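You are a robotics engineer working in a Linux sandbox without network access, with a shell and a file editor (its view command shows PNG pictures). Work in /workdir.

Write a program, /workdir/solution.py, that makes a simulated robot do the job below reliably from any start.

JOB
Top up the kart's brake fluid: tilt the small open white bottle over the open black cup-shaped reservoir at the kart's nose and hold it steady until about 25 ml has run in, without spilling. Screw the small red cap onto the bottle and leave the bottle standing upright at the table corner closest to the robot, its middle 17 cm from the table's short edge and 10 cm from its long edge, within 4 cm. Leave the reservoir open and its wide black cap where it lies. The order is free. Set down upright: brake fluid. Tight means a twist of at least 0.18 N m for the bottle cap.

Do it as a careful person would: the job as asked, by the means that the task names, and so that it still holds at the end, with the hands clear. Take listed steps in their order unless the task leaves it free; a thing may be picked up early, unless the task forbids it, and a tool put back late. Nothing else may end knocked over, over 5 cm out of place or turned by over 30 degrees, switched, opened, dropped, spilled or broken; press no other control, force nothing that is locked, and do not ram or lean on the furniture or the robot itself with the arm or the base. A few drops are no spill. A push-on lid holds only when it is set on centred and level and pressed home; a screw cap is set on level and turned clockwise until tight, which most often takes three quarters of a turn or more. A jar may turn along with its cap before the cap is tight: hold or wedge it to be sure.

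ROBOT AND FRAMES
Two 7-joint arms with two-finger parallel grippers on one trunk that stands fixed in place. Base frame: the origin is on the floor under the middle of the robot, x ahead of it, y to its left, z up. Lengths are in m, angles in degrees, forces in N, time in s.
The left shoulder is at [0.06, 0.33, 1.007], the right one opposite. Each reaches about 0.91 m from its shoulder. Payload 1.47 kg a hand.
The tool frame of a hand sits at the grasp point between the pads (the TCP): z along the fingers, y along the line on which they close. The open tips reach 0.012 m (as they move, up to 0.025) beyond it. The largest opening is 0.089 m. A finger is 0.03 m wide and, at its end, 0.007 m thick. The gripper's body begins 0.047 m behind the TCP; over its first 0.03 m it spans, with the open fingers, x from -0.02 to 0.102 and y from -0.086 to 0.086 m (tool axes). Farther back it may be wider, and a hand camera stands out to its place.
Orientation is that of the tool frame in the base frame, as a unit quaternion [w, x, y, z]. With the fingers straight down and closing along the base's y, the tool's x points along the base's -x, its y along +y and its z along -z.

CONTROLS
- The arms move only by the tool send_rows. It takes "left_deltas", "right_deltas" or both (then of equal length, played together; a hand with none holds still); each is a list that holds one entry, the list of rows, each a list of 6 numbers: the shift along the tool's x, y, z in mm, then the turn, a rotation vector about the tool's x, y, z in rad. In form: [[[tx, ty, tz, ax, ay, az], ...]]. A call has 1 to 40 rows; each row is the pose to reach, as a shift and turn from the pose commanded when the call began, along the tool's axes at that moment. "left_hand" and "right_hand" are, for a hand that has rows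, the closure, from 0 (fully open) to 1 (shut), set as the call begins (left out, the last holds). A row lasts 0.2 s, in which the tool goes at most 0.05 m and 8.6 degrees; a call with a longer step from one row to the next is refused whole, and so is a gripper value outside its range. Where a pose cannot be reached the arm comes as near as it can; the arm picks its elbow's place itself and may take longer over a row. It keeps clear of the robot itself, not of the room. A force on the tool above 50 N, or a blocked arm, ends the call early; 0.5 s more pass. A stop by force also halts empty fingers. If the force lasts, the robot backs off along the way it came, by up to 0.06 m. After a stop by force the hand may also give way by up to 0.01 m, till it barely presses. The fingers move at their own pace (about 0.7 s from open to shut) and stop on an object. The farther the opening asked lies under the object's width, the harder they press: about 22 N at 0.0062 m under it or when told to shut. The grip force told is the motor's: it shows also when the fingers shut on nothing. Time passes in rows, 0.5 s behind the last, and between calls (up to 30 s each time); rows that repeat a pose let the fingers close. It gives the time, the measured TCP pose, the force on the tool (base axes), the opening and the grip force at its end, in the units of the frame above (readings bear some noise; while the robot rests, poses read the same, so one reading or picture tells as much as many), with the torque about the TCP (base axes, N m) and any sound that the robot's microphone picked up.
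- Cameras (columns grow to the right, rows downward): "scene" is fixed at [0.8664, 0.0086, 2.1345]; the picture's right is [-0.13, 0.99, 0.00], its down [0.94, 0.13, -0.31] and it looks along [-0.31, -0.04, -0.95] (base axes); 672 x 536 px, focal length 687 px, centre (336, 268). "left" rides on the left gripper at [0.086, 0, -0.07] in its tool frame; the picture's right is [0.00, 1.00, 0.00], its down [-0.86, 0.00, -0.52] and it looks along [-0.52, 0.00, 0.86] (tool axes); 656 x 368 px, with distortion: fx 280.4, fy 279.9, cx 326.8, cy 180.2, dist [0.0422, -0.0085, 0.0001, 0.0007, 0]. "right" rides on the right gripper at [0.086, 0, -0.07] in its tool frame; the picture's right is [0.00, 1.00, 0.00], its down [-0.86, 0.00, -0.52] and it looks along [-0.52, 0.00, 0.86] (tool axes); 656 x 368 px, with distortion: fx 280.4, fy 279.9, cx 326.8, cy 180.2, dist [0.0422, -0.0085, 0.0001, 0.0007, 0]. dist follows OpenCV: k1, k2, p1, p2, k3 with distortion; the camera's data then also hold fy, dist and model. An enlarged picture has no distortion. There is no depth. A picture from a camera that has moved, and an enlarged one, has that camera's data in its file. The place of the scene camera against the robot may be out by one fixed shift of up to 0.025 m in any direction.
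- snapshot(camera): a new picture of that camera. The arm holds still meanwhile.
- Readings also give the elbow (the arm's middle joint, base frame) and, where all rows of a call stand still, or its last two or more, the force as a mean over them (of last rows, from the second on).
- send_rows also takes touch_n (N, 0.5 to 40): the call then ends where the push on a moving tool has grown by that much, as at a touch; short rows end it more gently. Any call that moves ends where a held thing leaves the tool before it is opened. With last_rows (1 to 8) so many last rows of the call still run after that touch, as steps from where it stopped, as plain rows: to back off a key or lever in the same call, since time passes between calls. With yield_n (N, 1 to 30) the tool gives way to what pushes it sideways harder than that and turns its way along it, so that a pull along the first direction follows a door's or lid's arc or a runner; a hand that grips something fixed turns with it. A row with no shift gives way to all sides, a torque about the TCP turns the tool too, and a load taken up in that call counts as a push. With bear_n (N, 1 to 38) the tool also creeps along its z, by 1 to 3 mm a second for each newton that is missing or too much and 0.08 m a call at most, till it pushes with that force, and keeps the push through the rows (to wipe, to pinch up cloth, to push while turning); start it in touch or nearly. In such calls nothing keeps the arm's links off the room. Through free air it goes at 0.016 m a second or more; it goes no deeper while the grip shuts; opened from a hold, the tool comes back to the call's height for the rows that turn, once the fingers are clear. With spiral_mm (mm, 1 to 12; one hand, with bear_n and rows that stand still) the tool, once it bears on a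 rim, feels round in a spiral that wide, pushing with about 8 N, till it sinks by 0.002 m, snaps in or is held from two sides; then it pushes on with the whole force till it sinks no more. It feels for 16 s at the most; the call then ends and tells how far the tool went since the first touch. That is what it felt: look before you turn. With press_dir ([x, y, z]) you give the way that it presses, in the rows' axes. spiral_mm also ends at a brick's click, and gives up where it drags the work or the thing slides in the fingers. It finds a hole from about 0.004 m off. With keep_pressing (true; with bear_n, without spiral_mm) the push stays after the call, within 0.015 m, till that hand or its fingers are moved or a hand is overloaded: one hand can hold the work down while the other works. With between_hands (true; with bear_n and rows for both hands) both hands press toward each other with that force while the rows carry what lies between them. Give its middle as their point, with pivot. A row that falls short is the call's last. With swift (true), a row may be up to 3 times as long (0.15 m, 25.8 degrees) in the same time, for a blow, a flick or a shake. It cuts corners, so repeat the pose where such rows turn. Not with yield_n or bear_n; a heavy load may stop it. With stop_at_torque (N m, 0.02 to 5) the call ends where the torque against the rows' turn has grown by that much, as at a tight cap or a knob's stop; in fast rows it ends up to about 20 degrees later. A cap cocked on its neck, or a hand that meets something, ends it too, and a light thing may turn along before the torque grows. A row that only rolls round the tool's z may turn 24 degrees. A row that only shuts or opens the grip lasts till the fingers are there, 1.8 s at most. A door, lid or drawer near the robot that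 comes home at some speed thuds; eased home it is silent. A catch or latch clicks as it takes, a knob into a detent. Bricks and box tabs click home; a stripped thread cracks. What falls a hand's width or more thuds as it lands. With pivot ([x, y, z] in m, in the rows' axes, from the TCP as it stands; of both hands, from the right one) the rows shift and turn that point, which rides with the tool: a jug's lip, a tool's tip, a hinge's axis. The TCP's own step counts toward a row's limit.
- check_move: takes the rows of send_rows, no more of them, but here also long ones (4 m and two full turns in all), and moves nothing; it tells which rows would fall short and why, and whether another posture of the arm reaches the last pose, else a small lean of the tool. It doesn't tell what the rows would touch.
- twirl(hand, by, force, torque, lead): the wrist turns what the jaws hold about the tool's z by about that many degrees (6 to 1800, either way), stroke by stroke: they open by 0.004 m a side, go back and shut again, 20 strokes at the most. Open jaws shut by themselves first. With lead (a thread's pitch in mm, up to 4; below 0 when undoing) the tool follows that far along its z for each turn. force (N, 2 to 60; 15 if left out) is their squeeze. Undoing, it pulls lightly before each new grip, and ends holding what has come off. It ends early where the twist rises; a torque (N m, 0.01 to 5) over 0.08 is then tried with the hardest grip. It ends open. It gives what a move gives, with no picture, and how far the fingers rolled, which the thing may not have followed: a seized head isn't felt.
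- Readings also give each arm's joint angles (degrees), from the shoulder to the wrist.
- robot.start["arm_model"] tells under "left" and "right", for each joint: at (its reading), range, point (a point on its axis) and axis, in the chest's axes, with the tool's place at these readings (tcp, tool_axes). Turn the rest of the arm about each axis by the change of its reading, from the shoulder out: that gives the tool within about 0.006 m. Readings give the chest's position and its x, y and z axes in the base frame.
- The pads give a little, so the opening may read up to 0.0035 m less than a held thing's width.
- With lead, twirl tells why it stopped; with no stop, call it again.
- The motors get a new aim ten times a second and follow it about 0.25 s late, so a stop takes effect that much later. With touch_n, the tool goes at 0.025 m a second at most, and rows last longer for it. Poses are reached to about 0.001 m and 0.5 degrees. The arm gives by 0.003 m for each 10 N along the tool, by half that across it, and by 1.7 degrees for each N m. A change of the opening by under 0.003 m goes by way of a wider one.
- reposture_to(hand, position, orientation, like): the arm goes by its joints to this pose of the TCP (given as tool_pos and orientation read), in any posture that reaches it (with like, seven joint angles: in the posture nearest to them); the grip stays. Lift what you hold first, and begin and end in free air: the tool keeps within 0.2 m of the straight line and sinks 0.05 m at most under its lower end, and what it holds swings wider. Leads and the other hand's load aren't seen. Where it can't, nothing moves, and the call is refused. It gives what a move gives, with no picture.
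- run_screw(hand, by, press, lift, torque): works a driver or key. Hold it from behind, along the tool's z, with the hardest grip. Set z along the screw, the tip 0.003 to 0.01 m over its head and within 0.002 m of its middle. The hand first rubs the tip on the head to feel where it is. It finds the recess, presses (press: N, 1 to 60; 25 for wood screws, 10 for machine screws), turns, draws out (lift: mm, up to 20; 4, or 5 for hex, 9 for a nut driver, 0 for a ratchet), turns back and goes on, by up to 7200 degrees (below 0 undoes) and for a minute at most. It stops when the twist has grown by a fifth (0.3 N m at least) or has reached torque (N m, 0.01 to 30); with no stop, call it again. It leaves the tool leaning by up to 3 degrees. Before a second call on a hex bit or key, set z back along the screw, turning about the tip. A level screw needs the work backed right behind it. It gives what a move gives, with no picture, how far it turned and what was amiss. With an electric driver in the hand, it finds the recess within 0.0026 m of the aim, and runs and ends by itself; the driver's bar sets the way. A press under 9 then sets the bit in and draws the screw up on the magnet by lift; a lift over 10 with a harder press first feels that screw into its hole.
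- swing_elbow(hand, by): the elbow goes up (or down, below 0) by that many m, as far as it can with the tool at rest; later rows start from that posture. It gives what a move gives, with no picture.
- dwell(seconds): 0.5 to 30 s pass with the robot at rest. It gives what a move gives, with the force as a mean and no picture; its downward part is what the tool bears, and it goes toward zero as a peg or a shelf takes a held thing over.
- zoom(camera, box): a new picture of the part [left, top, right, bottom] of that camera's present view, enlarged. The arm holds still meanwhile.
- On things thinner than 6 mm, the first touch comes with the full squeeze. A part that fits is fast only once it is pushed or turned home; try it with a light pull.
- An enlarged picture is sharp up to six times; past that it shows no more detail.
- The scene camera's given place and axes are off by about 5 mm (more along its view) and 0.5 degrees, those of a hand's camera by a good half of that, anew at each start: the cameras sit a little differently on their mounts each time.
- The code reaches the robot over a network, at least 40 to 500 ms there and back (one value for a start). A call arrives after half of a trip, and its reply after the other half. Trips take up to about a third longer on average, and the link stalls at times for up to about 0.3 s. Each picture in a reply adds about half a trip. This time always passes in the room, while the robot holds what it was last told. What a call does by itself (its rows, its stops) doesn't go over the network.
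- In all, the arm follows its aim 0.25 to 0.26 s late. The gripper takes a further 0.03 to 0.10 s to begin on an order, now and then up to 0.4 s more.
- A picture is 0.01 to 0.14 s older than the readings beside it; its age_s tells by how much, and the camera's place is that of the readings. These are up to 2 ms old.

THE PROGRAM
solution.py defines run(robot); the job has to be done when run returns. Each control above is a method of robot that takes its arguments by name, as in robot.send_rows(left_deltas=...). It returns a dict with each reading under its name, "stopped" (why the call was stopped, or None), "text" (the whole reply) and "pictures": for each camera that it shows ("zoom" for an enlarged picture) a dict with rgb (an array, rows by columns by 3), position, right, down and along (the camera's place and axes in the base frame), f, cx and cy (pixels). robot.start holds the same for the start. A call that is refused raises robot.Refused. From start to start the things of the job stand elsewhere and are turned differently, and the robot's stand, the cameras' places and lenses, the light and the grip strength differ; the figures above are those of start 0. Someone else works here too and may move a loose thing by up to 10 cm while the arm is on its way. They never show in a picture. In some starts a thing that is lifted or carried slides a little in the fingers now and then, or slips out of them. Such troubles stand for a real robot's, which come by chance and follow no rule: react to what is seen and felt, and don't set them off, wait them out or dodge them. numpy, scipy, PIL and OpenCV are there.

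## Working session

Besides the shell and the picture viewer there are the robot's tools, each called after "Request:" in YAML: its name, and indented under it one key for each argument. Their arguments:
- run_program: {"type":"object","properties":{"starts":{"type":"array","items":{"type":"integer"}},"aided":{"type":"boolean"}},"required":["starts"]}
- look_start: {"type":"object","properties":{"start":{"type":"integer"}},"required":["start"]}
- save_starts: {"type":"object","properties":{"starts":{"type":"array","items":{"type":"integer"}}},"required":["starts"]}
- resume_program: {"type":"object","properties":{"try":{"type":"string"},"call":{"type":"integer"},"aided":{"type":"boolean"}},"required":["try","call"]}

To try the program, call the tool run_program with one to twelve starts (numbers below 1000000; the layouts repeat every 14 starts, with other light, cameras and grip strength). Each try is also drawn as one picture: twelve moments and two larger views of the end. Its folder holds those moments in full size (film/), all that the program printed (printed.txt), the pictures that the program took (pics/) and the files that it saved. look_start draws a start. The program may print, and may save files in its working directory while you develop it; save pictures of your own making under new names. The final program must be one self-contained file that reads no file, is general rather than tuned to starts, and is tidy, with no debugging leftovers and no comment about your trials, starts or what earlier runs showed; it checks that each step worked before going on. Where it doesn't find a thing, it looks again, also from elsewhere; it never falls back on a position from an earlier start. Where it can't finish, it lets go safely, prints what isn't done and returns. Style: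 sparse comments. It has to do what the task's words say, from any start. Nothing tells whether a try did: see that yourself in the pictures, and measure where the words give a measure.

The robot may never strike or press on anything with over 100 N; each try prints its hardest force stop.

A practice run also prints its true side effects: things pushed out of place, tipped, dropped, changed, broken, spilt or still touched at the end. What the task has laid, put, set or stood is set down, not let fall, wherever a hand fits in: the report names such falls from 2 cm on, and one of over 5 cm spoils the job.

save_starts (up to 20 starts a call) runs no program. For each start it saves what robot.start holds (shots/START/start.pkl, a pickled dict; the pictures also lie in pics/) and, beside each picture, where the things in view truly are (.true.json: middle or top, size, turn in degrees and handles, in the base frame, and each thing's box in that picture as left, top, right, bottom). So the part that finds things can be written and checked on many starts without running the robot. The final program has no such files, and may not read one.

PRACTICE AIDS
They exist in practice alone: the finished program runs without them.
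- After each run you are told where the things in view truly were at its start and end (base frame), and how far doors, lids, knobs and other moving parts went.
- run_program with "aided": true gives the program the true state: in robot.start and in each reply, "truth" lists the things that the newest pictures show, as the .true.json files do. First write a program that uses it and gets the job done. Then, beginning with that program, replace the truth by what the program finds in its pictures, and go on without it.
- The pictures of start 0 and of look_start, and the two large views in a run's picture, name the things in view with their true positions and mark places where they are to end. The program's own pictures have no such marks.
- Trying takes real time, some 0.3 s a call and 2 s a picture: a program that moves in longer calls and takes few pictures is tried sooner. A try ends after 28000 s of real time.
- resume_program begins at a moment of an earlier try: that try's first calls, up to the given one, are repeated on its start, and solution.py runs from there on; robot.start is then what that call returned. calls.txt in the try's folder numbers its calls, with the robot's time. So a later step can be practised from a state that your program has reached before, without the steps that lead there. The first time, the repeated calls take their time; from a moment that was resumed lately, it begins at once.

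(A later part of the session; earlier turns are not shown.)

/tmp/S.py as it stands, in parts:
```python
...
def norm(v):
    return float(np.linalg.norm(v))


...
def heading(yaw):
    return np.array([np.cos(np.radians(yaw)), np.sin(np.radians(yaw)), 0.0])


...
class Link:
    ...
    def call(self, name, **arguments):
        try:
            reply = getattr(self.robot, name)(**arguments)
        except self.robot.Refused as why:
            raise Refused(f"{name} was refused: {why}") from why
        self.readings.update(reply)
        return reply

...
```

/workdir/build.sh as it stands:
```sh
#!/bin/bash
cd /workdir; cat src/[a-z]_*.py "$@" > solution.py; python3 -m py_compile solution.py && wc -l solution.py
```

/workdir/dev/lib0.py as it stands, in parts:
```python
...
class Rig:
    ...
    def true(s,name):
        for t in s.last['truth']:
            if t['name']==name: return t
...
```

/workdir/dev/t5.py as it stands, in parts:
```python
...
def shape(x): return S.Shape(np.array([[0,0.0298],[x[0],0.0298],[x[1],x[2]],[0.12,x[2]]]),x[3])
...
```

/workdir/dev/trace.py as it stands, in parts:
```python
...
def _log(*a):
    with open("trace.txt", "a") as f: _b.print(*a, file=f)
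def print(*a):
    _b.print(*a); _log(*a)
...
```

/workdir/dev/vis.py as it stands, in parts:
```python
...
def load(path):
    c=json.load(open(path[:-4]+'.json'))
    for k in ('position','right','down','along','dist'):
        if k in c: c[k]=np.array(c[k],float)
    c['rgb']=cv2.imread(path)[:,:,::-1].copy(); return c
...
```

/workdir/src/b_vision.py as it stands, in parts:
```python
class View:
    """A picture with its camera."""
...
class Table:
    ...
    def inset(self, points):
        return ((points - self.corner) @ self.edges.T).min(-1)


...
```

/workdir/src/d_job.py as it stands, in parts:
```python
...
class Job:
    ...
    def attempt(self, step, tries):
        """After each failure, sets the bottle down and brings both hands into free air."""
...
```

View /workdir/start0/pics/000_scene.png

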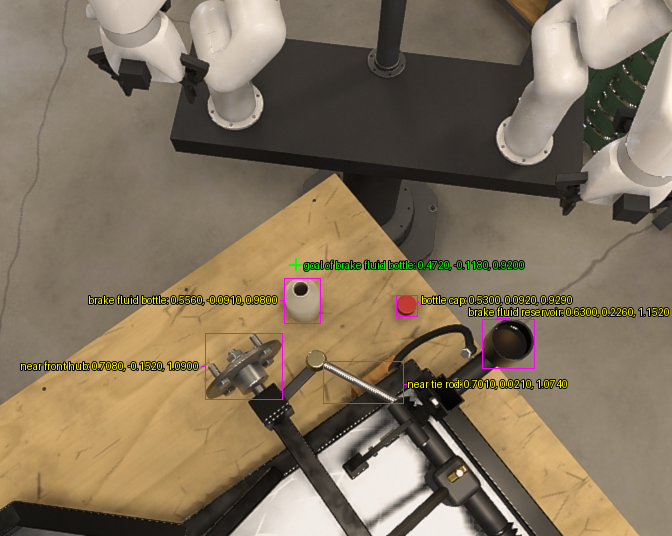

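```bash
cd /workdir && cat > dev/fake_lookout.py <<'EOF'

# ---- development only: the scene camera shows nothing ----
_look = Job.look
def _blind(self, camera):
    v = _look(self, camera)
    if camera == "scene" and (self.table is not None or _MODE[0]):
        p = dict(self.link.readings["pictures"]["scene"]); p["rgb"] = np.random.default_rng(0).integers(100, 110, np.shape(p["rgb"])).astype(np.uint8)
        return View(p)
    return v
Job.look = _blind
_MODE = [0]
_run = run
def run(robot):
    _MODE[0] = int(abs(hash(tuple(np.round(robot.start["pictures"]["scene"]["position"], 4)))) % 3 == 0)
    print("blind for the table too:", _MODE[0])
    _run(robot)
EOF
./build.sh dev/trace.py dev/fake_lookout.py
```

```text
1151 solution.py
```

Request:
run_program:
  starts: [0,1,2,3,4,5,6,7]

```text
start 0: the program ran to its end; ended at 237 s after 144 calls; force stops 0; side effects: none; picture: runs/025_start0/film.png
truly, at the start (base frame, m): brake fluid bottle middle [0.556, -0.091, 0.98], turned 40.0 degrees; brake fluid reservoir middle [0.63, 0.226, 1.152], turned -45.0 degrees; build table front strip top [0.651, -0.297, 0.92], turned -45.0 degrees; bottle cap middle [0.53, 0.092, 0.929], turned -45.0 degrees; near tie rod middle [0.701, 0.021, 1.074], turned to -0.0 degrees (shut -20.0, open 20.0); near front hub middle [0.708, -0.152, 1.09], turned to -0.0 degrees (shut 0.0, open 360.0)
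truly, at the end (base frame, m): brake fluid bottle middle [0.464, -0.128, 0.98], turned 25.0 degrees; brake fluid reservoir middle [0.63, 0.226, 1.152], turned -45.0 degrees; build table front strip top [0.651, -0.297, 0.92], turned -45.0 degrees; bottle cap middle [0.464, -0.128, 1.034], turned -168.0 degrees; near front hub middle [0.708, -0.152, 1.09], turned to -0.0 degrees (shut 0.0, open 360.0); near tie rod middle [0.701, 0.021, 1.074], turned to -0.0 degrees (shut -20.0, open 20.0); near front spindle middle [0.726, -0.086, 1.076], turned to -0.0 degrees (shut -27.0, open 27.0)
truly, parts that move: near tie rod turns from -20 (shut) to 20 (open) degrees: -0 at the start, -0 to -0 on the way, -0 at the end; near front hub turns from 0 (shut) to 360 (open) degrees: -0 at the start, -0 to -0 on the way, -0 at the end; brake pedal turns from 0 (shut) to 14 (open) degrees: -0 at the start, -0 to -0 on the way, -0 at the end; near front spindle turns from -27 (shut) to 27 (open) degrees: -0 at the start, -0 to -0 on the way, -0 at the end; throttle pedal turns from 0 (shut) to 14 (open) degrees: -0 at the start, -0 to -0 on the way, -0 at the end; far tie rod turns from -20 (shut) to 20 (open) degrees: -0 at the start, -0 to -0 on the way, -0 at the end
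blind for the table too: 0
Done: 24 ml have run in.

start 1: the program ran to its end; ended at 228 s after 137 calls; force stops 0; side effects: none; picture: runs/025_start1/film.png
truly, at the start (base frame, m): brake fluid bottle middle [0.601, -0.116, 0.98], turned 147.0 degrees; brake fluid reservoir middle [0.63, 0.155, 1.152], turned -45.0 degrees; build table front strip top [0.651, -0.368, 0.92], turned -45.0 degrees; near front hub middle [0.708, -0.222, 1.09], turned to -0.0 degrees (shut 0.0, open 360.0)
truly, at the end (base frame, m): brake fluid bottle middle [0.472, -0.187, 0.98], turned 126.0 degrees; brake fluid reservoir middle [0.63, 0.155, 1.152], turned -45.0 degrees; build table front strip top [0.651, -0.368, 0.92], turned -45.0 degrees; bottle cap middle [0.472, -0.187, 1.034], turned -165.0 degrees; near front hub middle [0.708, -0.222, 1.09], turned to -0.0 degrees (shut 0.0, open 360.0); near tie rod middle [0.701, -0.05, 1.074], turned to -0.0 degrees (shut -20.0, open 20.0); near front spindle middle [0.726, -0.157, 1.076], turned to -0.0 degrees (shut -27.0, open 27.0); brake pedal middle [0.787, -0.002, 1.12], turned to -0.0 degrees (shut 0.0, open 14.0)
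truly, parts that move: near front hub turns from 0 (shut) to 360 (open) degrees: -0 at the start, -0 to -0 on the way, -0 at the end; near front spindle turns from -27 (shut) to 27 (open) degrees: -0 at the start, -0 to -0 on the way, -0 at the end; near tie rod turns from -20 (shut) to 20 (open) degrees: -0 at the start, -0 to -0 on the way, -0 at the end; brake pedal turns from 0 (shut) to 14 (open) degrees: -0 at the start, -0 to -0 on the way, -0 at the end; throttle pedal turns from 0 (shut) to 14 (open) degrees: -0 at the start, -0 to -0 on the way, -0 at the end; far tie rod turns from -20 (shut) to 20 (open) degrees: -0 at the start, -0 to -0 on the way, -0 at the end
blind for the table too: 0
Done: 25 ml have run in.

start 2: the program ran to its end; ended at 202 s after 140 calls; force stops 0; side effects: none; picture: runs/025_start2/film.png
truly, at the start (base frame, m): brake fluid bottle middle [0.543, -0.141, 0.98], turned -16.0 degrees; brake fluid reservoir middle [0.595, 0.12, 1.152], turned -45.0 degrees; build table front strip top [0.615, -0.403, 0.92], turned -45.0 degrees; near front hub middle [0.673, -0.258, 1.09], turned to -0.0 degrees (shut 0.0, open 360.0); near front spindle middle [0.691, -0.192, 1.076], turned to -0.0 degrees (shut -27.0, open 27.0); near tie rod middle [0.665, -0.086, 1.074], turned to -0.0 degrees (shut -20.0, open 20.0)
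truly, at the end (base frame, m): brake fluid bottle middle [0.44, -0.228, 0.98], turned -29.0 degrees; brake fluid reservoir middle [0.595, 0.12, 1.152], turned -45.0 degrees; build table front strip top [0.615, -0.403, 0.92], turned -45.0 degrees; bottle cap middle [0.44, -0.228, 1.034], turned -173.0 degrees; near front hub middle [0.673, -0.258, 1.09], turned to -0.0 degrees (shut 0.0, open 360.0); near front spindle middle [0.691, -0.192, 1.076], turned to -0.0 degrees (shut -27.0, open 27.0); near tie rod middle [0.665, -0.086, 1.074], turned to -0.0 degrees (shut -20.0, open 20.0); brake pedal middle [0.751, -0.037, 1.12], turned to -0.0 degrees (shut 0.0, open 14.0)
truly, parts that move: near front hub turns from 0 (shut) to 360 (open) degrees: -0 at the start, -0 to -0 on the way, -0 at the end; near front spindle turns from -27 (shut) to 27 (open) degrees: -0 at the start, -0 to -0 on the way, -0 at the end; near tie rod turns from -20 (shut) to 20 (open) degrees: -0 at the start, -0 to -0 on the way, -0 at the end; brake pedal turns from 0 (shut) to 14 (open) degrees: -0 at the start, -0 to -0 on the way, -0 at the end; throttle pedal turns from 0 (shut) to 14 (open) degrees: -0 at the start, -0 to -0 on the way, -0 at the end; far tie rod turns from -20 (shut) to 20 (open) degrees: -0 at the start, -0 to -0 on the way, -0 at the end
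blind for the table too: 0
Done: 25 ml have run in.

start 3: the program ran to its end; ended at 298 s after 187 calls; force stops 0; side effects: none; picture: runs/025_start3/film.png
truly, at the start (base frame, m): brake fluid bottle middle [0.56, -0.12, 0.98], turned -113.0 degrees; brake fluid reservoir middle [0.595, 0.12, 1.152], turned -45.0 degrees; build table front strip top [0.615, -0.403, 0.92], turned -45.0 degrees; near front hub middle [0.673, -0.258, 1.09], turned to -0.0 degrees (shut 0.0, open 360.0); near front spindle middle [0.691, -0.192, 1.076], turned to -0.0 degrees (shut -27.0, open 27.0); near tie rod middle [0.665, -0.086, 1.074], turned to -0.0 degrees (shut -20.0, open 20.0)
truly, at the end (base frame, m): brake fluid bottle middle [0.446, -0.217, 0.98], turned -110.0 degrees; brake fluid reservoir middle [0.595, 0.12, 1.152], turned -45.0 degrees; build table front strip top [0.615, -0.403, 0.92], turned -45.0 degrees; bottle cap middle [0.446, -0.217, 1.034], turned -175.0 degrees; near front hub middle [0.673, -0.258, 1.09], turned to -0.0 degrees (shut 0.0, open 360.0); near front spindle middle [0.691, -0.192, 1.076], turned to -0.0 degrees (shut -27.0, open 27.0); near tie rod middle [0.665, -0.086, 1.074], turned to -0.0 degrees (shut -20.0, open 20.0); brake pedal middle [0.751, -0.037, 1.12], turned to -0.0 degrees (shut 0.0, open 14.0)
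truly, parts that move: near front hub turns from 0 (shut) to 360 (open) degrees: -0 at the start, -0 to -0 on the way, -0 at the end; near front spindle turns from -27 (shut) to 27 (open) degrees: -0 at the start, -0 to -0 on the way, -0 at the end; near tie rod turns from -20 (shut) to 20 (open) degrees: -0 at the start, -0 to -0 on the way, -0 at the end; brake pedal turns from 0 (shut) to 14 (open) degrees: -0 at the start, -0 to -0 on the way, -0 at the end; throttle pedal turns from 0 (shut) to 14 (open) degrees: -0 at the start, -0 to -0 on the way, -0 at the end; far tie rod turns from -20 (shut) to 20 (open) degrees: -0 at the start, -0 to -0 on the way, -0 at the end
blind for the table too: 1
top_up: the bottle has slid down in the fingers
top_up: the bottle has slid down in the fingers
Done: 23 ml have run in.

start 4: the program ran to its end; ended at 273 s after 167 calls; force stops 0; side effects: none; picture: runs/025_start4/film.png
truly, at the start (base frame, m): brake fluid bottle middle [0.571, -0.197, 0.98], turned -75.0 degrees; brake fluid reservoir middle [0.595, 0.12, 1.152], turned -45.0 degrees; build table front strip top [0.615, -0.403, 0.92], turned -45.0 degrees
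truly, at the end (base frame, m): brake fluid bottle middle [0.439, -0.23, 0.98], turned -83.0 degrees; brake fluid reservoir middle [0.595, 0.12, 1.152], turned -45.0 degrees; build table front strip top [0.615, -0.403, 0.92], turned -45.0 degrees; bottle cap middle [0.439, -0.23, 1.034], turned -173.0 degrees; near front hub middle [0.673, -0.257, 1.09], turned to -0.0 degrees (shut 0.0, open 360.0); near front spindle middle [0.691, -0.192, 1.076], turned to -0.0 degrees (shut -27.0, open 27.0); near tie rod middle [0.665, -0.085, 1.074], turned to -0.0 degrees (shut -20.0, open 20.0); brake pedal middle [0.751, -0.037, 1.12], turned to -0.0 degrees (shut 0.0, open 14.0)
truly, parts that move: near front hub turns from 0 (shut) to 360 (open) degrees: -0 at the start, -0 to -0 on the way, -0 at the end; near front spindle turns from -27 (shut) to 27 (open) degrees: -0 at the start, -0 to -0 on the way, -0 at the end; near tie rod turns from -20 (shut) to 20 (open) degrees: -0 at the start, -0 to -0 on the way, -0 at the end; brake pedal turns from 0 (shut) to 14 (open) degrees: -0 at the start, -0 to -0 on the way, -0 at the end; throttle pedal turns from 0 (shut) to 14 (open) degrees: -0 at the start, -0 to -0 on the way, -0 at the end; far tie rod turns from -20 (shut) to 20 (open) degrees: -0 at the start, -0 to -0 on the way, -0 at the end
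blind for the table too: 0
top_up: the bottle has slid down in the fingers
Done: 25 ml have run in.

start 5: the program ran to its end; ended at 240 s after 138 calls; force stops 0; side effects: none; picture: runs/025_start5/film.png
truly, at the start (base frame, m): brake fluid bottle middle [0.429, -0.1, 0.98], turned -26.0 degrees; brake fluid reservoir middle [0.63, 0.155, 1.152], turned -45.0 degrees; build table front strip top [0.651, -0.368, 0.92], turned -45.0 degrees; near front hub middle [0.708, -0.222, 1.09], turned to -0.0 degrees (shut 0.0, open 360.0)
truly, at the end (base frame, m): brake fluid bottle middle [0.476, -0.19, 0.98], turned -27.0 degrees; brake fluid reservoir middle [0.63, 0.155, 1.152], turned -45.0 degrees; build table front strip top [0.651, -0.368, 0.92], turned -45.0 degrees; bottle cap middle [0.476, -0.19, 1.034], turned -168.0 degrees; near front hub middle [0.708, -0.222, 1.09], turned to -0.0 degrees (shut 0.0, open 360.0); near tie rod middle [0.701, -0.05, 1.074], turned to -0.0 degrees (shut -20.0, open 20.0); near front spindle middle [0.726, -0.157, 1.076], turned to -0.0 degrees (shut -27.0, open 27.0); brake pedal middle [0.787, -0.002, 1.12], turned to -0.0 degrees (shut 0.0, open 14.0)
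truly, parts that move: near front hub turns from 0 (shut) to 360 (open) degrees: -0 at the start, -0 to -0 on the way, -0 at the end; near front spindle turns from -27 (shut) to 27 (open) degrees: -0 at the start, -0 to -0 on the way, -0 at the end; near tie rod turns from -20 (shut) to 20 (open) degrees: -0 at the start, -0 to -0 on the way, -0 at the end; brake pedal turns from 0 (shut) to 14 (open) degrees: -0 at the start, -0 to -0 on the way, -0 at the end; throttle pedal turns from 0 (shut) to 14 (open) degrees: -0 at the start, -0 to -0 on the way, -0 at the end; far tie rod turns from -20 (shut) to 20 (open) degrees: -0 at the start, -0 to -0 on the way, -0 at the end
blind for the table too: 0
Done: 22 ml have run in.

start 6: the program ran to its end; ended at 248 s after 144 calls; force stops 0; side effects: none; picture: runs/025_start6/film.png
truly, at the start (base frame, m): brake fluid bottle middle [0.545, -0.117, 0.98], turned 78.0 degrees; brake fluid reservoir middle [0.665, 0.12, 1.152], turned -45.0 degrees; build table front strip top [0.686, -0.403, 0.92], turned -45.0 degrees; near front hub middle [0.744, -0.258, 1.09], turned to -0.0 degrees (shut 0.0, open 360.0)
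truly, at the end (base frame, m): brake fluid bottle middle [0.506, -0.228, 0.98], turned 68.0 degrees; brake fluid reservoir middle [0.665, 0.12, 1.152], turned -45.0 degrees; build table front strip top [0.686, -0.403, 0.92], turned -45.0 degrees; bottle cap middle [0.506, -0.228, 1.034], turned -163.0 degrees; near front hub middle [0.744, -0.258, 1.09], turned to -0.0 degrees (shut 0.0, open 360.0); near tie rod middle [0.736, -0.086, 1.074], turned to -0.0 degrees (shut -20.0, open 20.0); near front spindle middle [0.761, -0.192, 1.076], turned to -0.0 degrees (shut -27.0, open 27.0); brake pedal middle [0.822, -0.037, 1.12], turned to -0.0 degrees (shut 0.0, open 14.0)
truly, parts that move: near front hub turns from 0 (shut) to 360 (open) degrees: -0 at the start, -0 to -0 on the way, -0 at the end; near front spindle turns from -27 (shut) to 27 (open) degrees: -0 at the start, -0 to -0 on the way, -0 at the end; near tie rod turns from -20 (shut) to 20 (open) degrees: -0 at the start, -0 to -0 on the way, -0 at the end; brake pedal turns from 0 (shut) to 14 (open) degrees: -0 at the start, -0 to -0 on the way, -0 at the end; throttle pedal turns from 0 (shut) to 14 (open) degrees: -0 at the start, -0 to -0 on the way, -0 at the end; far tie rod turns from -20 (shut) to 20 (open) degrees: -0 at the start, -0 to -0 on the way, -0 at the end
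blind for the table too: 0
Done: 26 ml have run in.

start 7: the program ran to its end; ended at 266 s after 178 calls; force stops 0; side effects: none; picture: runs/025_start7/film.png
truly, at the start (base frame, m): brake fluid bottle middle [0.614, -0.112, 0.98], turned 114.0 degrees; brake fluid reservoir middle [0.665, 0.12, 1.152], turned -45.0 degrees; build table front strip top [0.686, -0.403, 0.92], turned -45.0 degrees; near front hub middle [0.744, -0.258, 1.09], turned to -0.0 degrees (shut 0.0, open 360.0)
truly, at the end (base frame, m): brake fluid bottle middle [0.498, -0.224, 0.98], turned 101.0 degrees; brake fluid reservoir middle [0.665, 0.12, 1.152], turned -45.0 degrees; build table front strip top [0.686, -0.403, 0.92], turned -45.0 degrees; bottle cap middle [0.498, -0.224, 1.034], turned -165.0 degrees; near front hub middle [0.744, -0.258, 1.09], turned to -0.0 degrees (shut 0.0, open 360.0); near tie rod middle [0.736, -0.086, 1.074], turned to -0.0 degrees (shut -20.0, open 20.0); near front spindle middle [0.761, -0.192, 1.076], turned to -0.0 degrees (shut -27.0, open 27.0)
truly, parts that move: near front hub turns from 0 (shut) to 360 (open) degrees: -0 at the start, -0 to -0 on the way, -0 at the end; near front spindle turns from -27 (shut) to 27 (open) degrees: -0 at the start, -0 to -0 on the way, -0 at the end; near tie rod turns from -20 (shut) to 20 (open) degrees: -0 at the start, -0 to -0 on the way, -0 at the end; brake pedal turns from 0 (shut) to 14 (open) degrees: -0 at the start, -0 to -0 on the way, -0 at the end; throttle pedal turns from 0 (shut) to 14 (open) degrees: -0 at the start, -0 to -0 on the way, -0 at the end; far tie rod turns from -20 (shut) to 20 (open) degrees: -0 at the start, -0 to -0 on the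 way, -0 at the end
blind for the table too: 0
top_up: the bottle has slid too far in the fingers to pour from
Done: 25 ml have run in.
```

```bash
cd /workdir && cat > dev/fake_moved.py <<'EOF'

# ---- development only: the thing is first seen up to 10 cm from where it is ----
_rng = np.random.default_rng()
_JOB = []
_left = {"find_bottle": 0, "find_cap": 0}
_off = {}
_init = Job.__init__
def _i(self, robot):
    _init(self, robot); _JOB.append(self)
    for k in _left:
        _left[k] = int(_rng.integers(1, 4 if k == "find_cap" else 3))
    print("fake looks", _left)
Job.__init__ = _i
def _wrap(name):
    f = globals()[name]
    def g(view, *a, **k):
        job = _JOB[0]
        if _left[name] > 0:
            _left[name] -= 1
            if name not in _off:
                r = f(view, *a, **k)
                if not r:
                    _left[name] += 1
                    return r
                for _ in range(1000):
                    p = r.foot + heading(_rng.uniform(0, 360)) * _rng.uniform(0.05, 0.1)
                    d = (p - job.table.corner)
                    if job.table.inset(p) > 0.04 and (job.rim - p) @ job.crosswise > 0.1 and d @ job.lengthwise < 0.24 and (name == "find_bottle" or norm((p - job.bottle)[:2]) > 0.09):
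                        break
                _off[name] = r._replace(foot=p)
                print("fake", name, r.foot, "->", p)
            return _off[name]
        return f(view, *a, **k)
    globals()[name] = g
for _k in _left: _wrap(_k)
EOF
./build.sh dev/trace.py dev/fake_moved.py
```

```text
1170 solution.py
```

Request:
run_program:
  starts: [5,6,7,8,9,10,11,12,13,14]

```text
start 5: the program ran to its end; ended at 266 s after 154 calls; force stops 0; side effects: none; picture: runs/026_start5/film.png
truly, at the start (base frame, m): brake fluid bottle middle [0.429, -0.1, 0.98], turned -26.0 degrees; brake fluid reservoir middle [0.63, 0.155, 1.152], turned -45.0 degrees; build table front strip top [0.651, -0.368, 0.92], turned -45.0 degrees; near front hub middle [0.708, -0.222, 1.09], turned to -0.0 degrees (shut 0.0, open 360.0)
truly, at the end (base frame, m): brake fluid bottle middle [0.475, -0.193, 0.98], turned -28.0 degrees; brake fluid reservoir middle [0.63, 0.155, 1.152], turned -45.0 degrees; build table front strip top [0.651, -0.368, 0.92], turned -45.0 degrees; bottle cap middle [0.475, -0.193, 1.034], turned -171.0 degrees; near front hub middle [0.708, -0.222, 1.09], turned to -0.0 degrees (shut 0.0, open 360.0); near tie rod middle [0.701, -0.05, 1.074], turned to -0.0 degrees (shut -20.0, open 20.0); near front spindle middle [0.726, -0.157, 1.076], turned to -0.0 degrees (shut -27.0, open 27.0); brake pedal middle [0.787, -0.002, 1.12], turned to -0.0 degrees (shut 0.0, open 14.0)
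truly, parts that move: near front hub turns from 0 (shut) to 360 (open) degrees: -0 at the start, -0 to -0 on the way, -0 at the end; near front spindle turns from -27 (shut) to 27 (open) degrees: -0 at the start, -0 to -0 on the way, -0 at the end; near tie rod turns from -20 (shut) to 20 (open) degrees: -0 at the start, -0 to -0 on the way, -0 at the end; brake pedal turns from 0 (shut) to 14 (open) degrees: -0 at the start, -0 to -0 on the way, -0 at the end; throttle pedal turns from 0 (shut) to 14 (open) degrees: -0 at the start, -0 to -0 on the way, -0 at the end; far tie rod turns from -20 (shut) to 20 (open) degrees: -0 at the start, -0 to -0 on the way, -0 at the end
fake looks {'find_bottle': 1, 'find_cap': 3}
fake find_bottle [ 0.434  -0.1062  0.9225] -> [ 0.527  -0.1339  0.9225]
fake find_cap [0.5302 0.0258 0.9206] -> [0.5925 0.0052 0.9206]
close_bottle: something is in the way of the right hand
Done: 25 ml have run in.

start 6: the program ran to its end; ended at 236 s after 140 calls; force stops 0; side effects: none; picture: runs/026_start6/film.png
truly, at the start (base frame, m): brake fluid bottle middle [0.545, -0.117, 0.98], turned 78.0 degrees; brake fluid reservoir middle [0.665, 0.12, 1.152], turned -45.0 degrees; build table front strip top [0.686, -0.403, 0.92], turned -45.0 degrees; near front hub middle [0.744, -0.258, 1.09], turned to -0.0 degrees (shut 0.0, open 360.0)
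truly, at the end (base frame, m): brake fluid bottle middle [0.506, -0.228, 0.98], turned 71.0 degrees; brake fluid reservoir middle [0.665, 0.12, 1.152], turned -45.0 degrees; build table front strip top [0.686, -0.403, 0.92], turned -45.0 degrees; bottle cap middle [0.506, -0.228, 1.034], turned -165.0 degrees; near front hub middle [0.744, -0.258, 1.09], turned to -0.0 degrees (shut 0.0, open 360.0); near tie rod middle [0.736, -0.086, 1.074], turned to -0.0 degrees (shut -20.0, open 20.0); near front spindle middle [0.761, -0.192, 1.076], turned to -0.0 degrees (shut -27.0, open 27.0); brake pedal middle [0.822, -0.037, 1.12], turned to -0.0 degrees (shut 0.0, open 14.0)
truly, parts that move: near front hub turns from 0 (shut) to 360 (open) degrees: -0 at the start, -0 to -0 on the way, -0 at the end; near front spindle turns from -27 (shut) to 27 (open) degrees: -0 at the start, -0 to -0 on the way, -0 at the end; near tie rod turns from -20 (shut) to 20 (open) degrees: -0 at the start, -0 to -0 on the way, -0 at the end; brake pedal turns from 0 (shut) to 14 (open) degrees: -0 at the start, -0 to -0 on the way, -0 at the end; throttle pedal turns from 0 (shut) to 14 (open) degrees: -0 at the start, -0 to -0 on the way, -0 at the end; far tie rod turns from -20 (shut) to 20 (open) degrees: -0 at the start, -0 to -0 on the way, -0 at the end
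fake looks {'find_bottle': 2, 'find_cap': 1}
fake find_bottle [ 0.5394 -0.105   0.9227] -> [ 0.5173 -0.023   0.9227]
fake find_cap [ 0.5632 -0.0128  0.9203] -> [ 0.5313 -0.1067  0.9203]
Done: 25 ml have run in.

start 7: the program ran to its end; ended at 216 s after 152 calls; force stops 0; side effects: none; picture: runs/026_start7/film.png
truly, at the start (base frame, m): brake fluid bottle middle [0.614, -0.112, 0.98], turned 114.0 degrees; brake fluid reservoir middle [0.665, 0.12, 1.152], turned -45.0 degrees; build table front strip top [0.686, -0.403, 0.92], turned -45.0 degrees; near front hub middle [0.744, -0.258, 1.09], turned to -0.0 degrees (shut 0.0, open 360.0)
truly, at the end (base frame, m): brake fluid bottle middle [0.5, -0.226, 0.98], turned 100.0 degrees; brake fluid reservoir middle [0.665, 0.12, 1.152], turned -45.0 degrees; build table front strip top [0.686, -0.403, 0.92], turned -45.0 degrees; bottle cap middle [0.5, -0.226, 1.034], turned -168.0 degrees; near front hub middle [0.744, -0.258, 1.09], turned to -0.0 degrees (shut 0.0, open 360.0); near tie rod middle [0.736, -0.086, 1.074], turned to -0.0 degrees (shut -20.0, open 20.0); near front spindle middle [0.761, -0.192, 1.076], turned to -0.0 degrees (shut -27.0, open 27.0); brake pedal middle [0.822, -0.037, 1.12], turned to -0.0 degrees (shut 0.0, open 14.0)
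truly, parts that move: near front hub turns from 0 (shut) to 360 (open) degrees: -0 at the start, -0 to -0 on the way, -0 at the end; near front spindle turns from -27 (shut) to 27 (open) degrees: -0 at the start, -0 to -0 on the way, -0 at the end; near tie rod turns from -20 (shut) to 20 (open) degrees: -0 at the start, -0 to -0 on the way, -0 at the end; brake pedal turns from 0 (shut) to 14 (open) degrees: -0 at the start, -0 to -0 on the way, -0 at the end; throttle pedal turns from 0 (shut) to 14 (open) degrees: -0 at the start, -0 to -0 on the way, -0 at the end; far tie rod turns from -20 (shut) to 20 (open) degrees: -0 at the start, -0 to -0 on the way, -0 at the end
fake looks {'find_bottle': 1, 'find_cap': 2}
fake find_bottle [ 0.6117 -0.1116  0.9229] -> [ 0.5755 -0.1713  0.9229]
fake find_cap [ 0.5581 -0.0116  0.9202] -> [ 0.5111 -0.0919  0.9202]
Done: 27 ml have run in.

start 8: the program ran to its end; ended at 225 s after 158 calls; force stops 0; side effects: none; picture: runs/026_start8/film.png
truly, at the start (base frame, m): brake fluid bottle middle [0.583, -0.124, 0.98], turned 32.0 degrees; brake fluid reservoir middle [0.63, 0.155, 1.152], turned -45.0 degrees; build table front strip top [0.651, -0.368, 0.92], turned -45.0 degrees; near front hub middle [0.708, -0.222, 1.09], turned to -0.0 degrees (shut 0.0, open 360.0); bottle cap middle [0.53, 0.021, 0.929], turned -45.0 degrees
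truly, at the end (base frame, m): brake fluid bottle middle [0.468, -0.187, 0.98], turned 22.0 degrees; brake fluid reservoir middle [0.63, 0.155, 1.152], turned -45.0 degrees; build table front strip top [0.651, -0.368, 0.92], turned -45.0 degrees; bottle cap middle [0.468, -0.187, 1.034], turned -173.0 degrees; near front hub middle [0.708, -0.222, 1.09], turned to -0.0 degrees (shut 0.0, open 360.0); near tie rod middle [0.701, -0.05, 1.074], turned to -0.0 degrees (shut -20.0, open 20.0); near front spindle middle [0.726, -0.157, 1.076], turned to -0.0 degrees (shut -27.0, open 27.0); brake pedal middle [0.787, -0.002, 1.12], turned to -0.0 degrees (shut 0.0, open 14.0)
truly, parts that move: near front hub turns from 0 (shut) to 360 (open) degrees: -0 at the start, -0 to -0 on the way, -0 at the end; near front spindle turns from -27 (shut) to 27 (open) degrees: -0 at the start, -0 to -0 on the way, -0 at the end; brake pedal turns from 0 (shut) to 14 (open) degrees: -0 at the start, -0 to -0 on the way, -0 at the end; near tie rod turns from -20 (shut) to 20 (open) degrees: -0 at the start, -0 to -0 on the way, -0 at the end; throttle pedal turns from 0 (shut) to 14 (open) degrees: -0 at the start, -0 to -0 on the way, -0 at the end; far tie rod turns from -20 (shut) to 20 (open) degrees: -0 at the start, -0 to -0 on the way, -0 at the end
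fake looks {'find_bottle': 2, 'find_cap': 3}
fake find_bottle [ 0.5821 -0.1151  0.9224] -> [ 0.5153 -0.0846  0.9224]
fake find_cap [0.5302 0.026  0.9206] -> [ 0.513  -0.0301  0.9206]
close_bottle: the cap is not where it was seen
Done: 26 ml have run in.

start 9: the program ran to its end; ended at 230 s after 149 calls; force stops 0; side effects: none; picture: runs/026_start9/film.png
truly, at the start (base frame, m): brake fluid bottle middle [0.716, -0.116, 0.98], turned -168.0 degrees; brake fluid reservoir middle [0.701, 0.155, 1.152], turned -45.0 degrees; build table front strip top [0.721, -0.368, 0.92], turned -45.0 degrees
truly, at the end (base frame, m): brake fluid bottle middle [0.544, -0.191, 0.98], turned -179.0 degrees; brake fluid reservoir middle [0.701, 0.155, 1.152], turned -45.0 degrees; build table front strip top [0.721, -0.368, 0.92], turned -45.0 degrees; bottle cap middle [0.544, -0.191, 1.034], turned -160.0 degrees; near tie rod middle [0.771, -0.05, 1.074], turned to -0.0 degrees (shut -20.0, open 20.0); near front hub middle [0.779, -0.222, 1.09], turned to -0.0 degrees (shut 0.0, open 360.0); near front spindle middle [0.797, -0.157, 1.076], turned to -0.0 degrees (shut -27.0, open 27.0); brake pedal middle [0.857, -0.002, 1.12], turned to -0.0 degrees (shut 0.0, open 14.0)
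truly, parts that move: near front hub turns from 0 (shut) to 360 (open) degrees: -0 at the start, -0 to -0 on the way, -0 at the end; near tie rod turns from -20 (shut) to 20 (open) degrees: -0 at the start, -0 to -0 on the way, -0 at the end; near front spindle turns from -27 (shut) to 27 (open) degrees: -0 at the start, -0 to -0 on the way, -0 at the end; brake pedal turns from 0 (shut) to 14 (open) degrees: -0 at the start, -0 to -0 on the way, -0 at the end; throttle pedal turns from 0 (shut) to 14 (open) degrees: -0 at the start, -0 to -0 on the way, -0 at the end; far tie rod turns from -20 (shut) to 20 (open) degrees: -0 at the start, -0 to -0 on the way, -0 at the end
fake looks {'find_bottle': 1, 'find_cap': 3}
fake find_bottle [ 0.716  -0.1104  0.9225] -> [ 0.6406 -0.1167  0.9225]
fake find_cap [0.6011 0.0259 0.9195] -> [ 0.681  -0.0036  0.9195]
close_bottle: something is in the way of the right hand
Done: 26 ml have run in.

start 10: the program ran to its end; ended at 233 s after 154 calls; force stops 0; side effects: none; picture: runs/026_start10/film.png
truly, at the start (base frame, m): brake fluid bottle middle [0.45, -0.154, 0.98], turned 29.0 degrees; brake fluid reservoir middle [0.63, 0.084, 1.152], turned -45.0 degrees; build table front strip top [0.651, -0.438, 0.92], turned -45.0 degrees; near front hub middle [0.708, -0.293, 1.09], turned to -0.0 degrees (shut 0.0, open 360.0); near front spindle middle [0.726, -0.228, 1.076], turned to -0.0 degrees (shut -27.0, open 27.0)
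truly, at the end (base frame, m): brake fluid bottle middle [0.476, -0.269, 0.98], turned 21.0 degrees; brake fluid reservoir middle [0.63, 0.084, 1.152], turned -45.0 degrees; build table front strip top [0.651, -0.438, 0.92], turned -45.0 degrees; bottle cap middle [0.476, -0.269, 1.034], turned -169.0 degrees; near front hub middle [0.708, -0.293, 1.09], turned to -0.0 degrees (shut 0.0, open 360.0); near front spindle middle [0.726, -0.228, 1.076], turned to -0.0 degrees (shut -27.0, open 27.0); near tie rod middle [0.701, -0.121, 1.074], turned to -0.0 degrees (shut -20.0, open 20.0); brake pedal middle [0.787, -0.072, 1.12], turned to -0.0 degrees (shut 0.0, open 14.0)
truly, parts that move: near front hub turns from 0 (shut) to 360 (open) degrees: -0 at the start, -0 to -0 on the way, -0 at the end; near front spindle turns from -27 (shut) to 27 (open) degrees: -0 at the start, -0 to -0 on the way, -0 at the end; near tie rod turns from -20 (shut) to 20 (open) degrees: -0 at the start, -0 to -0 on the way, -0 at the end; brake pedal turns from 0 (shut) to 14 (open) degrees: -0 at the start, -0 to -0 on the way, -0 at the end; throttle pedal turns from 0 (shut) to 14 (open) degrees: -0 at the start, -0 to -0 on the way, -0 at the end; far tie rod turns from -20 (shut) to 20 (open) degrees: -0 at the start, -0 to -0 on the way, -0 at the end
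fake looks {'find_bottle': 1, 'find_cap': 3}
fake find_bottle [ 0.4396 -0.1597  0.9222] -> [ 0.4049 -0.2239  0.9222]
fake find_cap [ 0.5324 -0.0527  0.9199] -> [ 0.5961 -0.032   0.9199]
close_bottle: something is in the way of the right hand
Done: 23 ml have run in.

start 11: the program ran to its end; ended at 222 s after 150 calls; force stops 0; side effects: none; picture: runs/026_start11/film.png
truly, at the start (base frame, m): brake fluid bottle middle [0.451, -0.01, 0.98], turned -144.0 degrees; brake fluid reservoir middle [0.63, 0.155, 1.152], turned -45.0 degrees; build table front strip top [0.651, -0.368, 0.92], turned -45.0 degrees; near front hub middle [0.708, -0.222, 1.09], turned to -0.0 degrees (shut 0.0, open 360.0)
truly, at the end (base frame, m): brake fluid bottle middle [0.47, -0.187, 0.98], turned -157.0 degrees; brake fluid reservoir middle [0.63, 0.155, 1.152], turned -45.0 degrees; build table front strip top [0.651, -0.368, 0.92], turned -45.0 degrees; bottle cap middle [0.47, -0.187, 1.034], turned -172.0 degrees; near front hub middle [0.708, -0.222, 1.09], turned to -0.0 degrees (shut 0.0, open 360.0); near tie rod middle [0.701, -0.05, 1.074], turned to -0.0 degrees (shut -20.0, open 20.0); near front spindle middle [0.726, -0.157, 1.076], turned to -0.0 degrees (shut -27.0, open 27.0); brake pedal middle [0.787, -0.002, 1.12], turned to -0.0 degrees (shut 0.0, open 14.0)
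truly, parts that move: near front hub turns from 0 (shut) to 360 (open) degrees: -0 at the start, -0 to -0 on the way, -0 at the end; near front spindle turns from -27 (shut) to 27 (open) degrees: -0 at the start, -0 to -0 on the way, -0 at the end; near tie rod turns from -20 (shut) to 20 (open) degrees: -0 at the start, -0 to -0 on the way, -0 at the end; brake pedal turns from 0 (shut) to 14 (open) degrees: -0 at the start, -0 to -0 on the way, -0 at the end; throttle pedal turns from 0 (shut) to 14 (open) degrees: -0 at the start, -0 to -0 on the way, -0 at the end; far tie rod turns from -20 (shut) to 20 (open) degrees: -0 at the start, -0 to -0 on the way, -0 at the end
fake looks {'find_bottle': 2, 'find_cap': 2}
fake find_bottle [ 0.4506 -0.0072  0.9227] -> [ 0.5132 -0.0458  0.9227]
fake find_cap [0.5314 0.0244 0.9198] -> [0.5853 0.0344 0.9198]
Done: 27 ml have run in.

start 12: the program ran to its end; ended at 205 s after 151 calls; force stops 0; side effects: none; picture: runs/026_start12/film.png
truly, at the start (base frame, m): brake fluid bottle middle [0.479, -0.035, 0.98], turned -24.0 degrees; brake fluid reservoir middle [0.63, 0.155, 1.152], turned -45.0 degrees; build table front strip top [0.651, -0.368, 0.92], turned -45.0 degrees; near front hub middle [0.708, -0.222, 1.09], turned to -0.0 degrees (shut 0.0, open 360.0)
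truly, at the end (base frame, m): brake fluid bottle middle [0.474, -0.195, 0.98], turned -33.0 degrees; brake fluid reservoir middle [0.63, 0.155, 1.152], turned -45.0 degrees; build table front strip top [0.651, -0.368, 0.92], turned -45.0 degrees; bottle cap middle [0.474, -0.195, 1.034], turned -168.0 degrees; near front hub middle [0.708, -0.222, 1.09], turned to -0.0 degrees (shut 0.0, open 360.0); near tie rod middle [0.701, -0.05, 1.074], turned to -0.0 degrees (shut -20.0, open 20.0); near front spindle middle [0.726, -0.157, 1.076], turned to -0.0 degrees (shut -27.0, open 27.0); brake pedal middle [0.787, -0.002, 1.12], turned to -0.0 degrees (shut 0.0, open 14.0)
truly, parts that move: near front hub turns from 0 (shut) to 360 (open) degrees: -0 at the start, -0 to -0 on the way, -0 at the end; near front spindle turns from -27 (shut) to 27 (open) degrees: -0 at the start, -0 to -0 on the way, -0 at the end; near tie rod turns from -20 (shut) to 20 (open) degrees: -0 at the start, -0 to -0 on the way, -0 at the end; brake pedal turns from 0 (shut) to 14 (open) degrees: -0 at the start, -0 to -0 on the way, -0 at the end; throttle pedal turns from 0 (shut) to 14 (open) degrees: -0 at the start, -0 to -0 on the way, -0 at the end; far tie rod turns from -20 (shut) to 20 (open) degrees: -0 at the start, -0 to -0 on the way, -0 at the end
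fake looks {'find_bottle': 1, 'find_cap': 3}
fake find_bottle [ 0.4914 -0.0453  0.9223] -> [ 0.5797 -0.0657  0.9223]
fake find_cap [0.5342 0.0166 0.9206] -> [ 0.504  -0.0333  0.9206]
close_bottle: the cap is not where it was seen
Done: 26 ml have run in.

start 13: the program ran to its end; ended at 192 s after 143 calls; force stops 0; side effects: none; picture: runs/026_start13/film.png
truly, at the start (base frame, m): brake fluid bottle middle [0.588, -0.126, 0.98], turned -14.0 degrees; brake fluid reservoir middle [0.63, 0.155, 1.152], turned -45.0 degrees; build table front strip top [0.651, -0.368, 0.92], turned -45.0 degrees; near front hub middle [0.708, -0.222, 1.09], turned to -0.0 degrees (shut 0.0, open 360.0)
truly, at the end (base frame, m): brake fluid bottle middle [0.468, -0.201, 0.98], turned -27.0 degrees; brake fluid reservoir middle [0.63, 0.155, 1.152], turned -45.0 degrees; build table front strip top [0.651, -0.368, 0.92], turned -45.0 degrees; bottle cap middle [0.468, -0.201, 1.034], turned -169.0 degrees; near front hub middle [0.708, -0.222, 1.09], turned to -0.0 degrees (shut 0.0, open 360.0); near tie rod middle [0.701, -0.05, 1.074], turned to -0.0 degrees (shut -20.0, open 20.0); near front spindle middle [0.726, -0.157, 1.076], turned to -0.0 degrees (shut -27.0, open 27.0); brake pedal middle [0.787, -0.002, 1.12], turned to -0.0 degrees (shut 0.0, open 14.0)
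truly, parts that move: near front hub turns from 0 (shut) to 360 (open) degrees: -0 at the start, -0 to -0 on the way, -0 at the end; near front spindle turns from -27 (shut) to 27 (open) degrees: -0 at the start, -0 to -0 on the way, -0 at the end; near tie rod turns from -20 (shut) to 20 (open) degrees: -0 at the start, -0 to -0 on the way, -0 at the end; brake pedal turns from 0 (shut) to 14 (open) degrees: -0 at the start, -0 to -0 on the way, -0 at the end; throttle pedal turns from 0 (shut) to 14 (open) degrees: -0 at the start, -0 to -0 on the way, -0 at the end; far tie rod turns from -20 (shut) to 20 (open) degrees: -0 at the start, -0 to -0 on the way, -0 at the end
fake looks {'find_bottle': 2, 'find_cap': 1}
fake find_bottle [ 0.5853 -0.1271  0.9216] -> [ 0.5371 -0.1117  0.9216]
fake find_cap [0.5272 0.0135 0.9194] -> [ 0.4739 -0.0597  0.9194]
Done: 26 ml have run in.

start 14: the program ran to its end; ended at 243 s after 151 calls; force stops 0; side effects: none; picture: runs/026_start14/film.png
truly, at the start (base frame, m): brake fluid bottle middle [0.556, -0.091, 0.98], turned 40.0 degrees; brake fluid reservoir middle [0.63, 0.226, 1.152], turned -45.0 degrees; build table front strip top [0.651, -0.297, 0.92], turned -45.0 degrees; bottle cap middle [0.53, 0.092, 0.929], turned -45.0 degrees; near front hub middle [0.708, -0.152, 1.09], turned to -0.0 degrees (shut 0.0, open 360.0)
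truly, at the end (base frame, m): brake fluid bottle middle [0.469, -0.126, 0.98], turned 26.0 degrees; brake fluid reservoir middle [0.63, 0.226, 1.152], turned -45.0 degrees; build table front strip top [0.651, -0.297, 0.92], turned -45.0 degrees; bottle cap middle [0.469, -0.126, 1.034], turned 179.0 degrees; near front hub middle [0.708, -0.152, 1.09], turned to -0.0 degrees (shut 0.0, open 360.0); near tie rod middle [0.701, 0.021, 1.074], turned to -0.0 degrees (shut -20.0, open 20.0); near front spindle middle [0.726, -0.086, 1.076], turned to -0.0 degrees (shut -27.0, open 27.0)
truly, parts that move: near front hub turns from 0 (shut) to 360 (open) degrees: -0 at the start, -0 to -0 on the way, -0 at the end; near tie rod turns from -20 (shut) to 20 (open) degrees: -0 at the start, -0 to -0 on the way, -0 at the end; near front spindle turns from -27 (shut) to 27 (open) degrees: -0 at the start, -0 to -0 on the way, -0 at the end; brake pedal turns from 0 (shut) to 14 (open) degrees: -0 at the start, -0 to -0 on the way, -0 at the end; throttle pedal turns from 0 (shut) to 14 (open) degrees: -0 at the start, -0 to -0 on the way, -0 at the end; far tie rod turns from -20 (shut) to 20 (open) degrees: -0 at the start, -0 to -0 on the way, -0 at the end
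fake looks {'find_bottle': 2, 'find_cap': 3}
fake find_bottle [ 0.5497 -0.1018  0.9217] -> [ 0.6126 -0.0512  0.9217]
fake find_cap [0.5221 0.0895 0.9195] -> [0.5268 0.0361 0.9195]
Done: 26 ml have run in.
```

```bash
cd /workdir && for s in 5 9 10; do grep -n -B7 -A3 "something is in the way" runs/026_start$s/trace.txt | cut -c1-230; echo; done; ls runs/026_start5 runs/026_start5/pics | head -100
```

```text
125-     find_cap -> foot [0.5302 0.0258 0.9206] axis [0. 0.] q1.00  (0.0s)
126-fake find_cap [0.5302 0.0258 0.9206] -> [0.5925 0.0052 0.9206]
127-85 t141.0 pick_cap send R [0.5242, -0.0365, 1.0915] q[22, 13, 13, 81, -4, 84, -152] F[1.3, 0.1, 0.3] T[0.01, 0.04, 0.01] op0.0579/0.0
128-86 t141.0 pick_cap snap right
129-87 t146.6 pick_cap send R [0.5771, -0.0076, 1.0035] q[23, 26, 13, 78, -7, 75, -151] F[0.2, -0.1, 0.6] T[-0.03, 0.03, 0.0] op0.0579/0.2
130-88 t146.6 pick_cap snap right
131-89 t149.9 pick_cap send R [0.5917, 0.0043, 0.9725] q[23, 30, 13, 77, -8, 72, -151] F[-2.1, -1.5, -0.1] T[0.14, -0.11, 0.08] op0.0579/0.1 STOP[stopped in row 3 (right hand): the force on the tool changed by as much as was asked
132:close_bottle: something is in the way of the right hand
133-90 t151.0 clear_right send R [0.5908, 0.0041, 0.9718] q[23, 30, 13, 77, -8, 72, -151] F[-0.7, -0.8, 0.2] T[0.07, -0.07, 0.04] op0.0579/0.0
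134-91 t152.5 clear_right send R [0.5903, 0.0056, 1.0063] q[23, 30, 14, 71, -8, 78, -151] F[0.2, 0.4, 0.0] T[0.04, -0.01, 0.0] op0.0579/0.1
135-92 t154.4 clear_right send R [0.5555, -0.0545, 1.1105] q[19, 18, 14, 71, -5, 89, -155] F[-0.3, -1.1, -1.1] T[-0.01, 0.0, 0.01] op0.0579/0.0

120-     find_cap -> foot [0.6011 0.0259 0.9195] axis [ 0. -0.] q1.00  (0.0s)
121-fake find_cap [0.6011 0.0259 0.9195] -> [ 0.681  -0.0036  0.9195]
122-81 t120.5 pick_cap send R [0.6107, -0.0427, 1.0911] q[21, 18, 12, 77, -11, 72, -149] F[-0.3, 0.1, 0.7] T[0.0, 0.0, -0.01] op0.0581/0.0
123-82 t120.5 pick_cap snap right
124-83 t125.7 pick_cap send R [0.6639, -0.0131, 1.0042] q[22, 33, 11, 70, -15, 65, -147] F[0.5, 0.2, -0.6] T[-0.04, 0.04, 0.01] op0.0581/0.0
125-84 t125.7 pick_cap snap right
126-85 t127.8 pick_cap send R [0.6734, -0.0083, 0.9872] q[22, 35, 11, 69, -15, 63, -147] F[-1.6, -1.1, 0.0] T[0.02, -0.06, 0.04] op0.0574/0.1 STOP[stopped in row 2 (right hand): the force on the tool changed by as much as was aske
127:close_bottle: something is in the way of the right hand
128-86 t128.7 clear_right send R [0.6732, -0.0085, 0.9866] q[22, 35, 11, 70, -15, 63, -147] F[-0.7, -0.7, 1.0] T[0.09, -0.06, 0.06] op0.0582/0.2
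129-87 t130.1 clear_right send R [0.6684, -0.0093, 1.0139] q[23, 36, 12, 64, -15, 70, -148] F[-6.7, -3.7, -6.9] T[-0.28, 0.2, 0.19] op0.0569/0.0
130-88 t132.0 clear_right send R [0.6199, -0.0657, 1.1168] q[18, 19, 13, 73, -11, 75, -152] F[0.2, 0.3, 1.0] T[0.02, 0.02, -0.02] op0.058/0.3

120-     find_cap -> foot [ 0.5324 -0.0527  0.9199] axis [0. 0.] q1.00  (0.0s)
121-fake find_cap [ 0.5324 -0.0527  0.9199] -> [ 0.5961 -0.032   0.9199]
122-81 t119.1 pick_cap send R [0.5266, -0.0711, 1.0897] q[20, 12, 11, 82, -2, 87, -153] F[-0.2, -1.0, -0.1] T[-0.01, -0.03, -0.01] op0.058/0.0
123-82 t119.1 pick_cap snap right
124-83 t124.2 pick_cap send R [0.5788, -0.0429, 1.0076] q[20, 24, 11, 79, -5, 77, -152] F[-1.3, -1.2, 0.5] T[0.02, -0.05, 0.04] op0.058/0.1
125-84 t124.2 pick_cap snap right
126-85 t125.7 pick_cap send R [0.5792, -0.0428, 1.0074] q[20, 24, 11, 79, -4, 77, -153] F[-2.7, -3.6, 1.0] T[0.21, -0.15, 0.13] op0.058/0.1 STOP[stopped in row 1 (right hand): the force on the tool changed by as much as was asked;
127:close_bottle: something is in the way of the right hand
128-86 t126.6 clear_right send R [0.5793, -0.0428, 1.0074] q[20, 24, 11, 80, -4, 77, -153] F[0.0, -0.5, -0.5] T[-0.03, 0.03, 0.0] op0.058/0.0
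129-87 t127.9 clear_right send R [0.5794, -0.0416, 1.0401] q[20, 24, 12, 73, -5, 82, -152] F[-0.3, 0.0, -0.2] T[-0.05, -0.01, -0.03] op0.058/0.0
130-88 t129.6 clear_right send R [0.5474, -0.0931, 1.11] q[17, 14, 11, 76, -2, 90, -157] F[-0.6, -0.6, -0.3] T[0.03, -0.02, -0.01] op0.058/0.1

runs/026_start5:
calls.txt
film
film.png
pics
printed.txt
solution.py
trace.txt

runs/026_start5/pics:
000_left.json
000_left.png
000_right.json
000_right.png
000_scene.json
000_scene.png
011_scene.json
011_scene.png
013_scene.json
013_scene.png
017_left.json
017_left.png
019_left.json
019_left.png
022_left.json
022_left.png
024_left.json
024_left.png
027_left.json
027_left.png
029_left.json
029_left.png
035_right.json
035_right.png
036_zoom.json
036_zoom.png
037_zoom.json
037_zoom.png
038_zoom.json
038_zoom.png
040_right.json
040_right.png
041_zoom.json
041_zoom.png
045_left.json
045_left.png
046_zoom.json
046_zoom.png
049_left.json
049_left.png
050_zoom.json
050_zoom.png
052_left.json
052_left.png
053_zoom.json
053_zoom.png
056_left.json
056_left.png
057_zoom.json
057_zoom.png
059_left.json
059_left.png
060_zoom.json
060_zoom.png
063_left.json
063_left.png
064_zoom.json
064_zoom.png
066_left.json
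066_left.png
067_zoom.json
067_zoom.png
070_left.json
070_left.png
071_zoom.json
071_zoom.png
073_left.json
073_left.png
074_zoom.json
074_zoom.png
077_left.json
077_left.png
078_zoom.json
078_zoom.png
080_left.json
080_left.png
081_zoom.json
081_zoom.png
088_zoom.json
088_zoom.png
093_left.json
093_left.png
095_left.json
095_left.png
104_scene.json
104_scene.png
106_right.json
106_right.png
109_right.json
109_right.png
```

```bash
cd /workdir && cat > dev/weigh.py <<'EOF'

# ---- development only: weigh the bottle before and after the pour ----
_W = []
def _weigh(job):
    w = [-job.link.call("dwell", seconds=30)["left_mean force"][2] for _ in range(6)]
    _W.append(np.mean(w)); _log("     weigh", w, job.left.place)
_lift, _stand = Job.lift_bottle, Job.stand_bottle
def _l(self):
    _lift(self); _weigh(self)
def _s(self, place):
    if self.poured > 15: _weigh(self)
    _stand(self, place)
Job.lift_bottle, Job.stand_bottle = _l, _s
def run(robot):
    job = Job(robot)
    job.attempt(job.survey, 3); job.attempt(job.top_up, 4)
    print("WEIGH", np.round(_W, 3), f"lost {(_W[0]-_W[-1])/9.81e-3:.1f} g; level says {job.poured:.1f} ml")
EOF
./build.sh dev/trace.py dev/weigh.py; grep -h "dwel" runs/024_start2012/trace.txt | head -3; python3 - <<'EOF'
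import json,glob
f=sorted(glob.glob('/workdir/shots/0/**/*.true.json',recursive=True))[0]
print(json.dumps(json.load(open(f)))[:1500])
EOF
```

```text
1152 solution.py
28 t48.6 pour dwel 
68 t81.3 pour dwel 
{"time_s": 0.0, "things": [{"name": "brake fluid bottle", "centre": [0.556, -0.091, 0.98], "size": [0.06, 0.059, 0.12], "yaw": 40.0, "tilt": 0, "foot_top_z": [0.92, 1.04], "box": [-15, 152, 69, 220]}, {"name": "brake fluid reservoir", "centre": [0.63, 0.226, 1.152], "size": [0.06, 0.06, 0.062], "yaw": -45.0, "tilt": 0, "foot_top_z": [1.121, 1.183], "box": [190, 304, 256, 371]}, {"name": "build table front strip", "top": [0.651, -0.297, 0.92], "size": [0.6, 0.16], "yaw": -45.0}, {"name": "bottle cap", "centre": [0.53, 0.092, 0.929], "size": [0.035, 0.035, 0.018], "yaw": -45.0, "tilt": 0, "foot_top_z": [0.92, 0.938], "box": [149, 143, 180, 170]}, {"name": "near tie rod", "centre": [0.701, 0.021, 1.074], "moves": "turns", "axis": [0.0, 0.0, 1.0], "pivot": [0.725, 0.088, 1.07], "now": -0.0, "shut_open": [-20.0, 20.0], "box": [33, 309, 129, 333]}, {"name": "near front hub", "centre": [0.708, -0.152, 1.09], "handles": [[0.721, -0.191, 1.127]], "moves": "turns", "axis": [-0.71, -0.71, 0.0], "pivot": [0.709, -0.151, 1.09], "now": -0.0, "shut_open": [0.0, 360.0], "box": [-16, 285, 1, 336]}]}
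```

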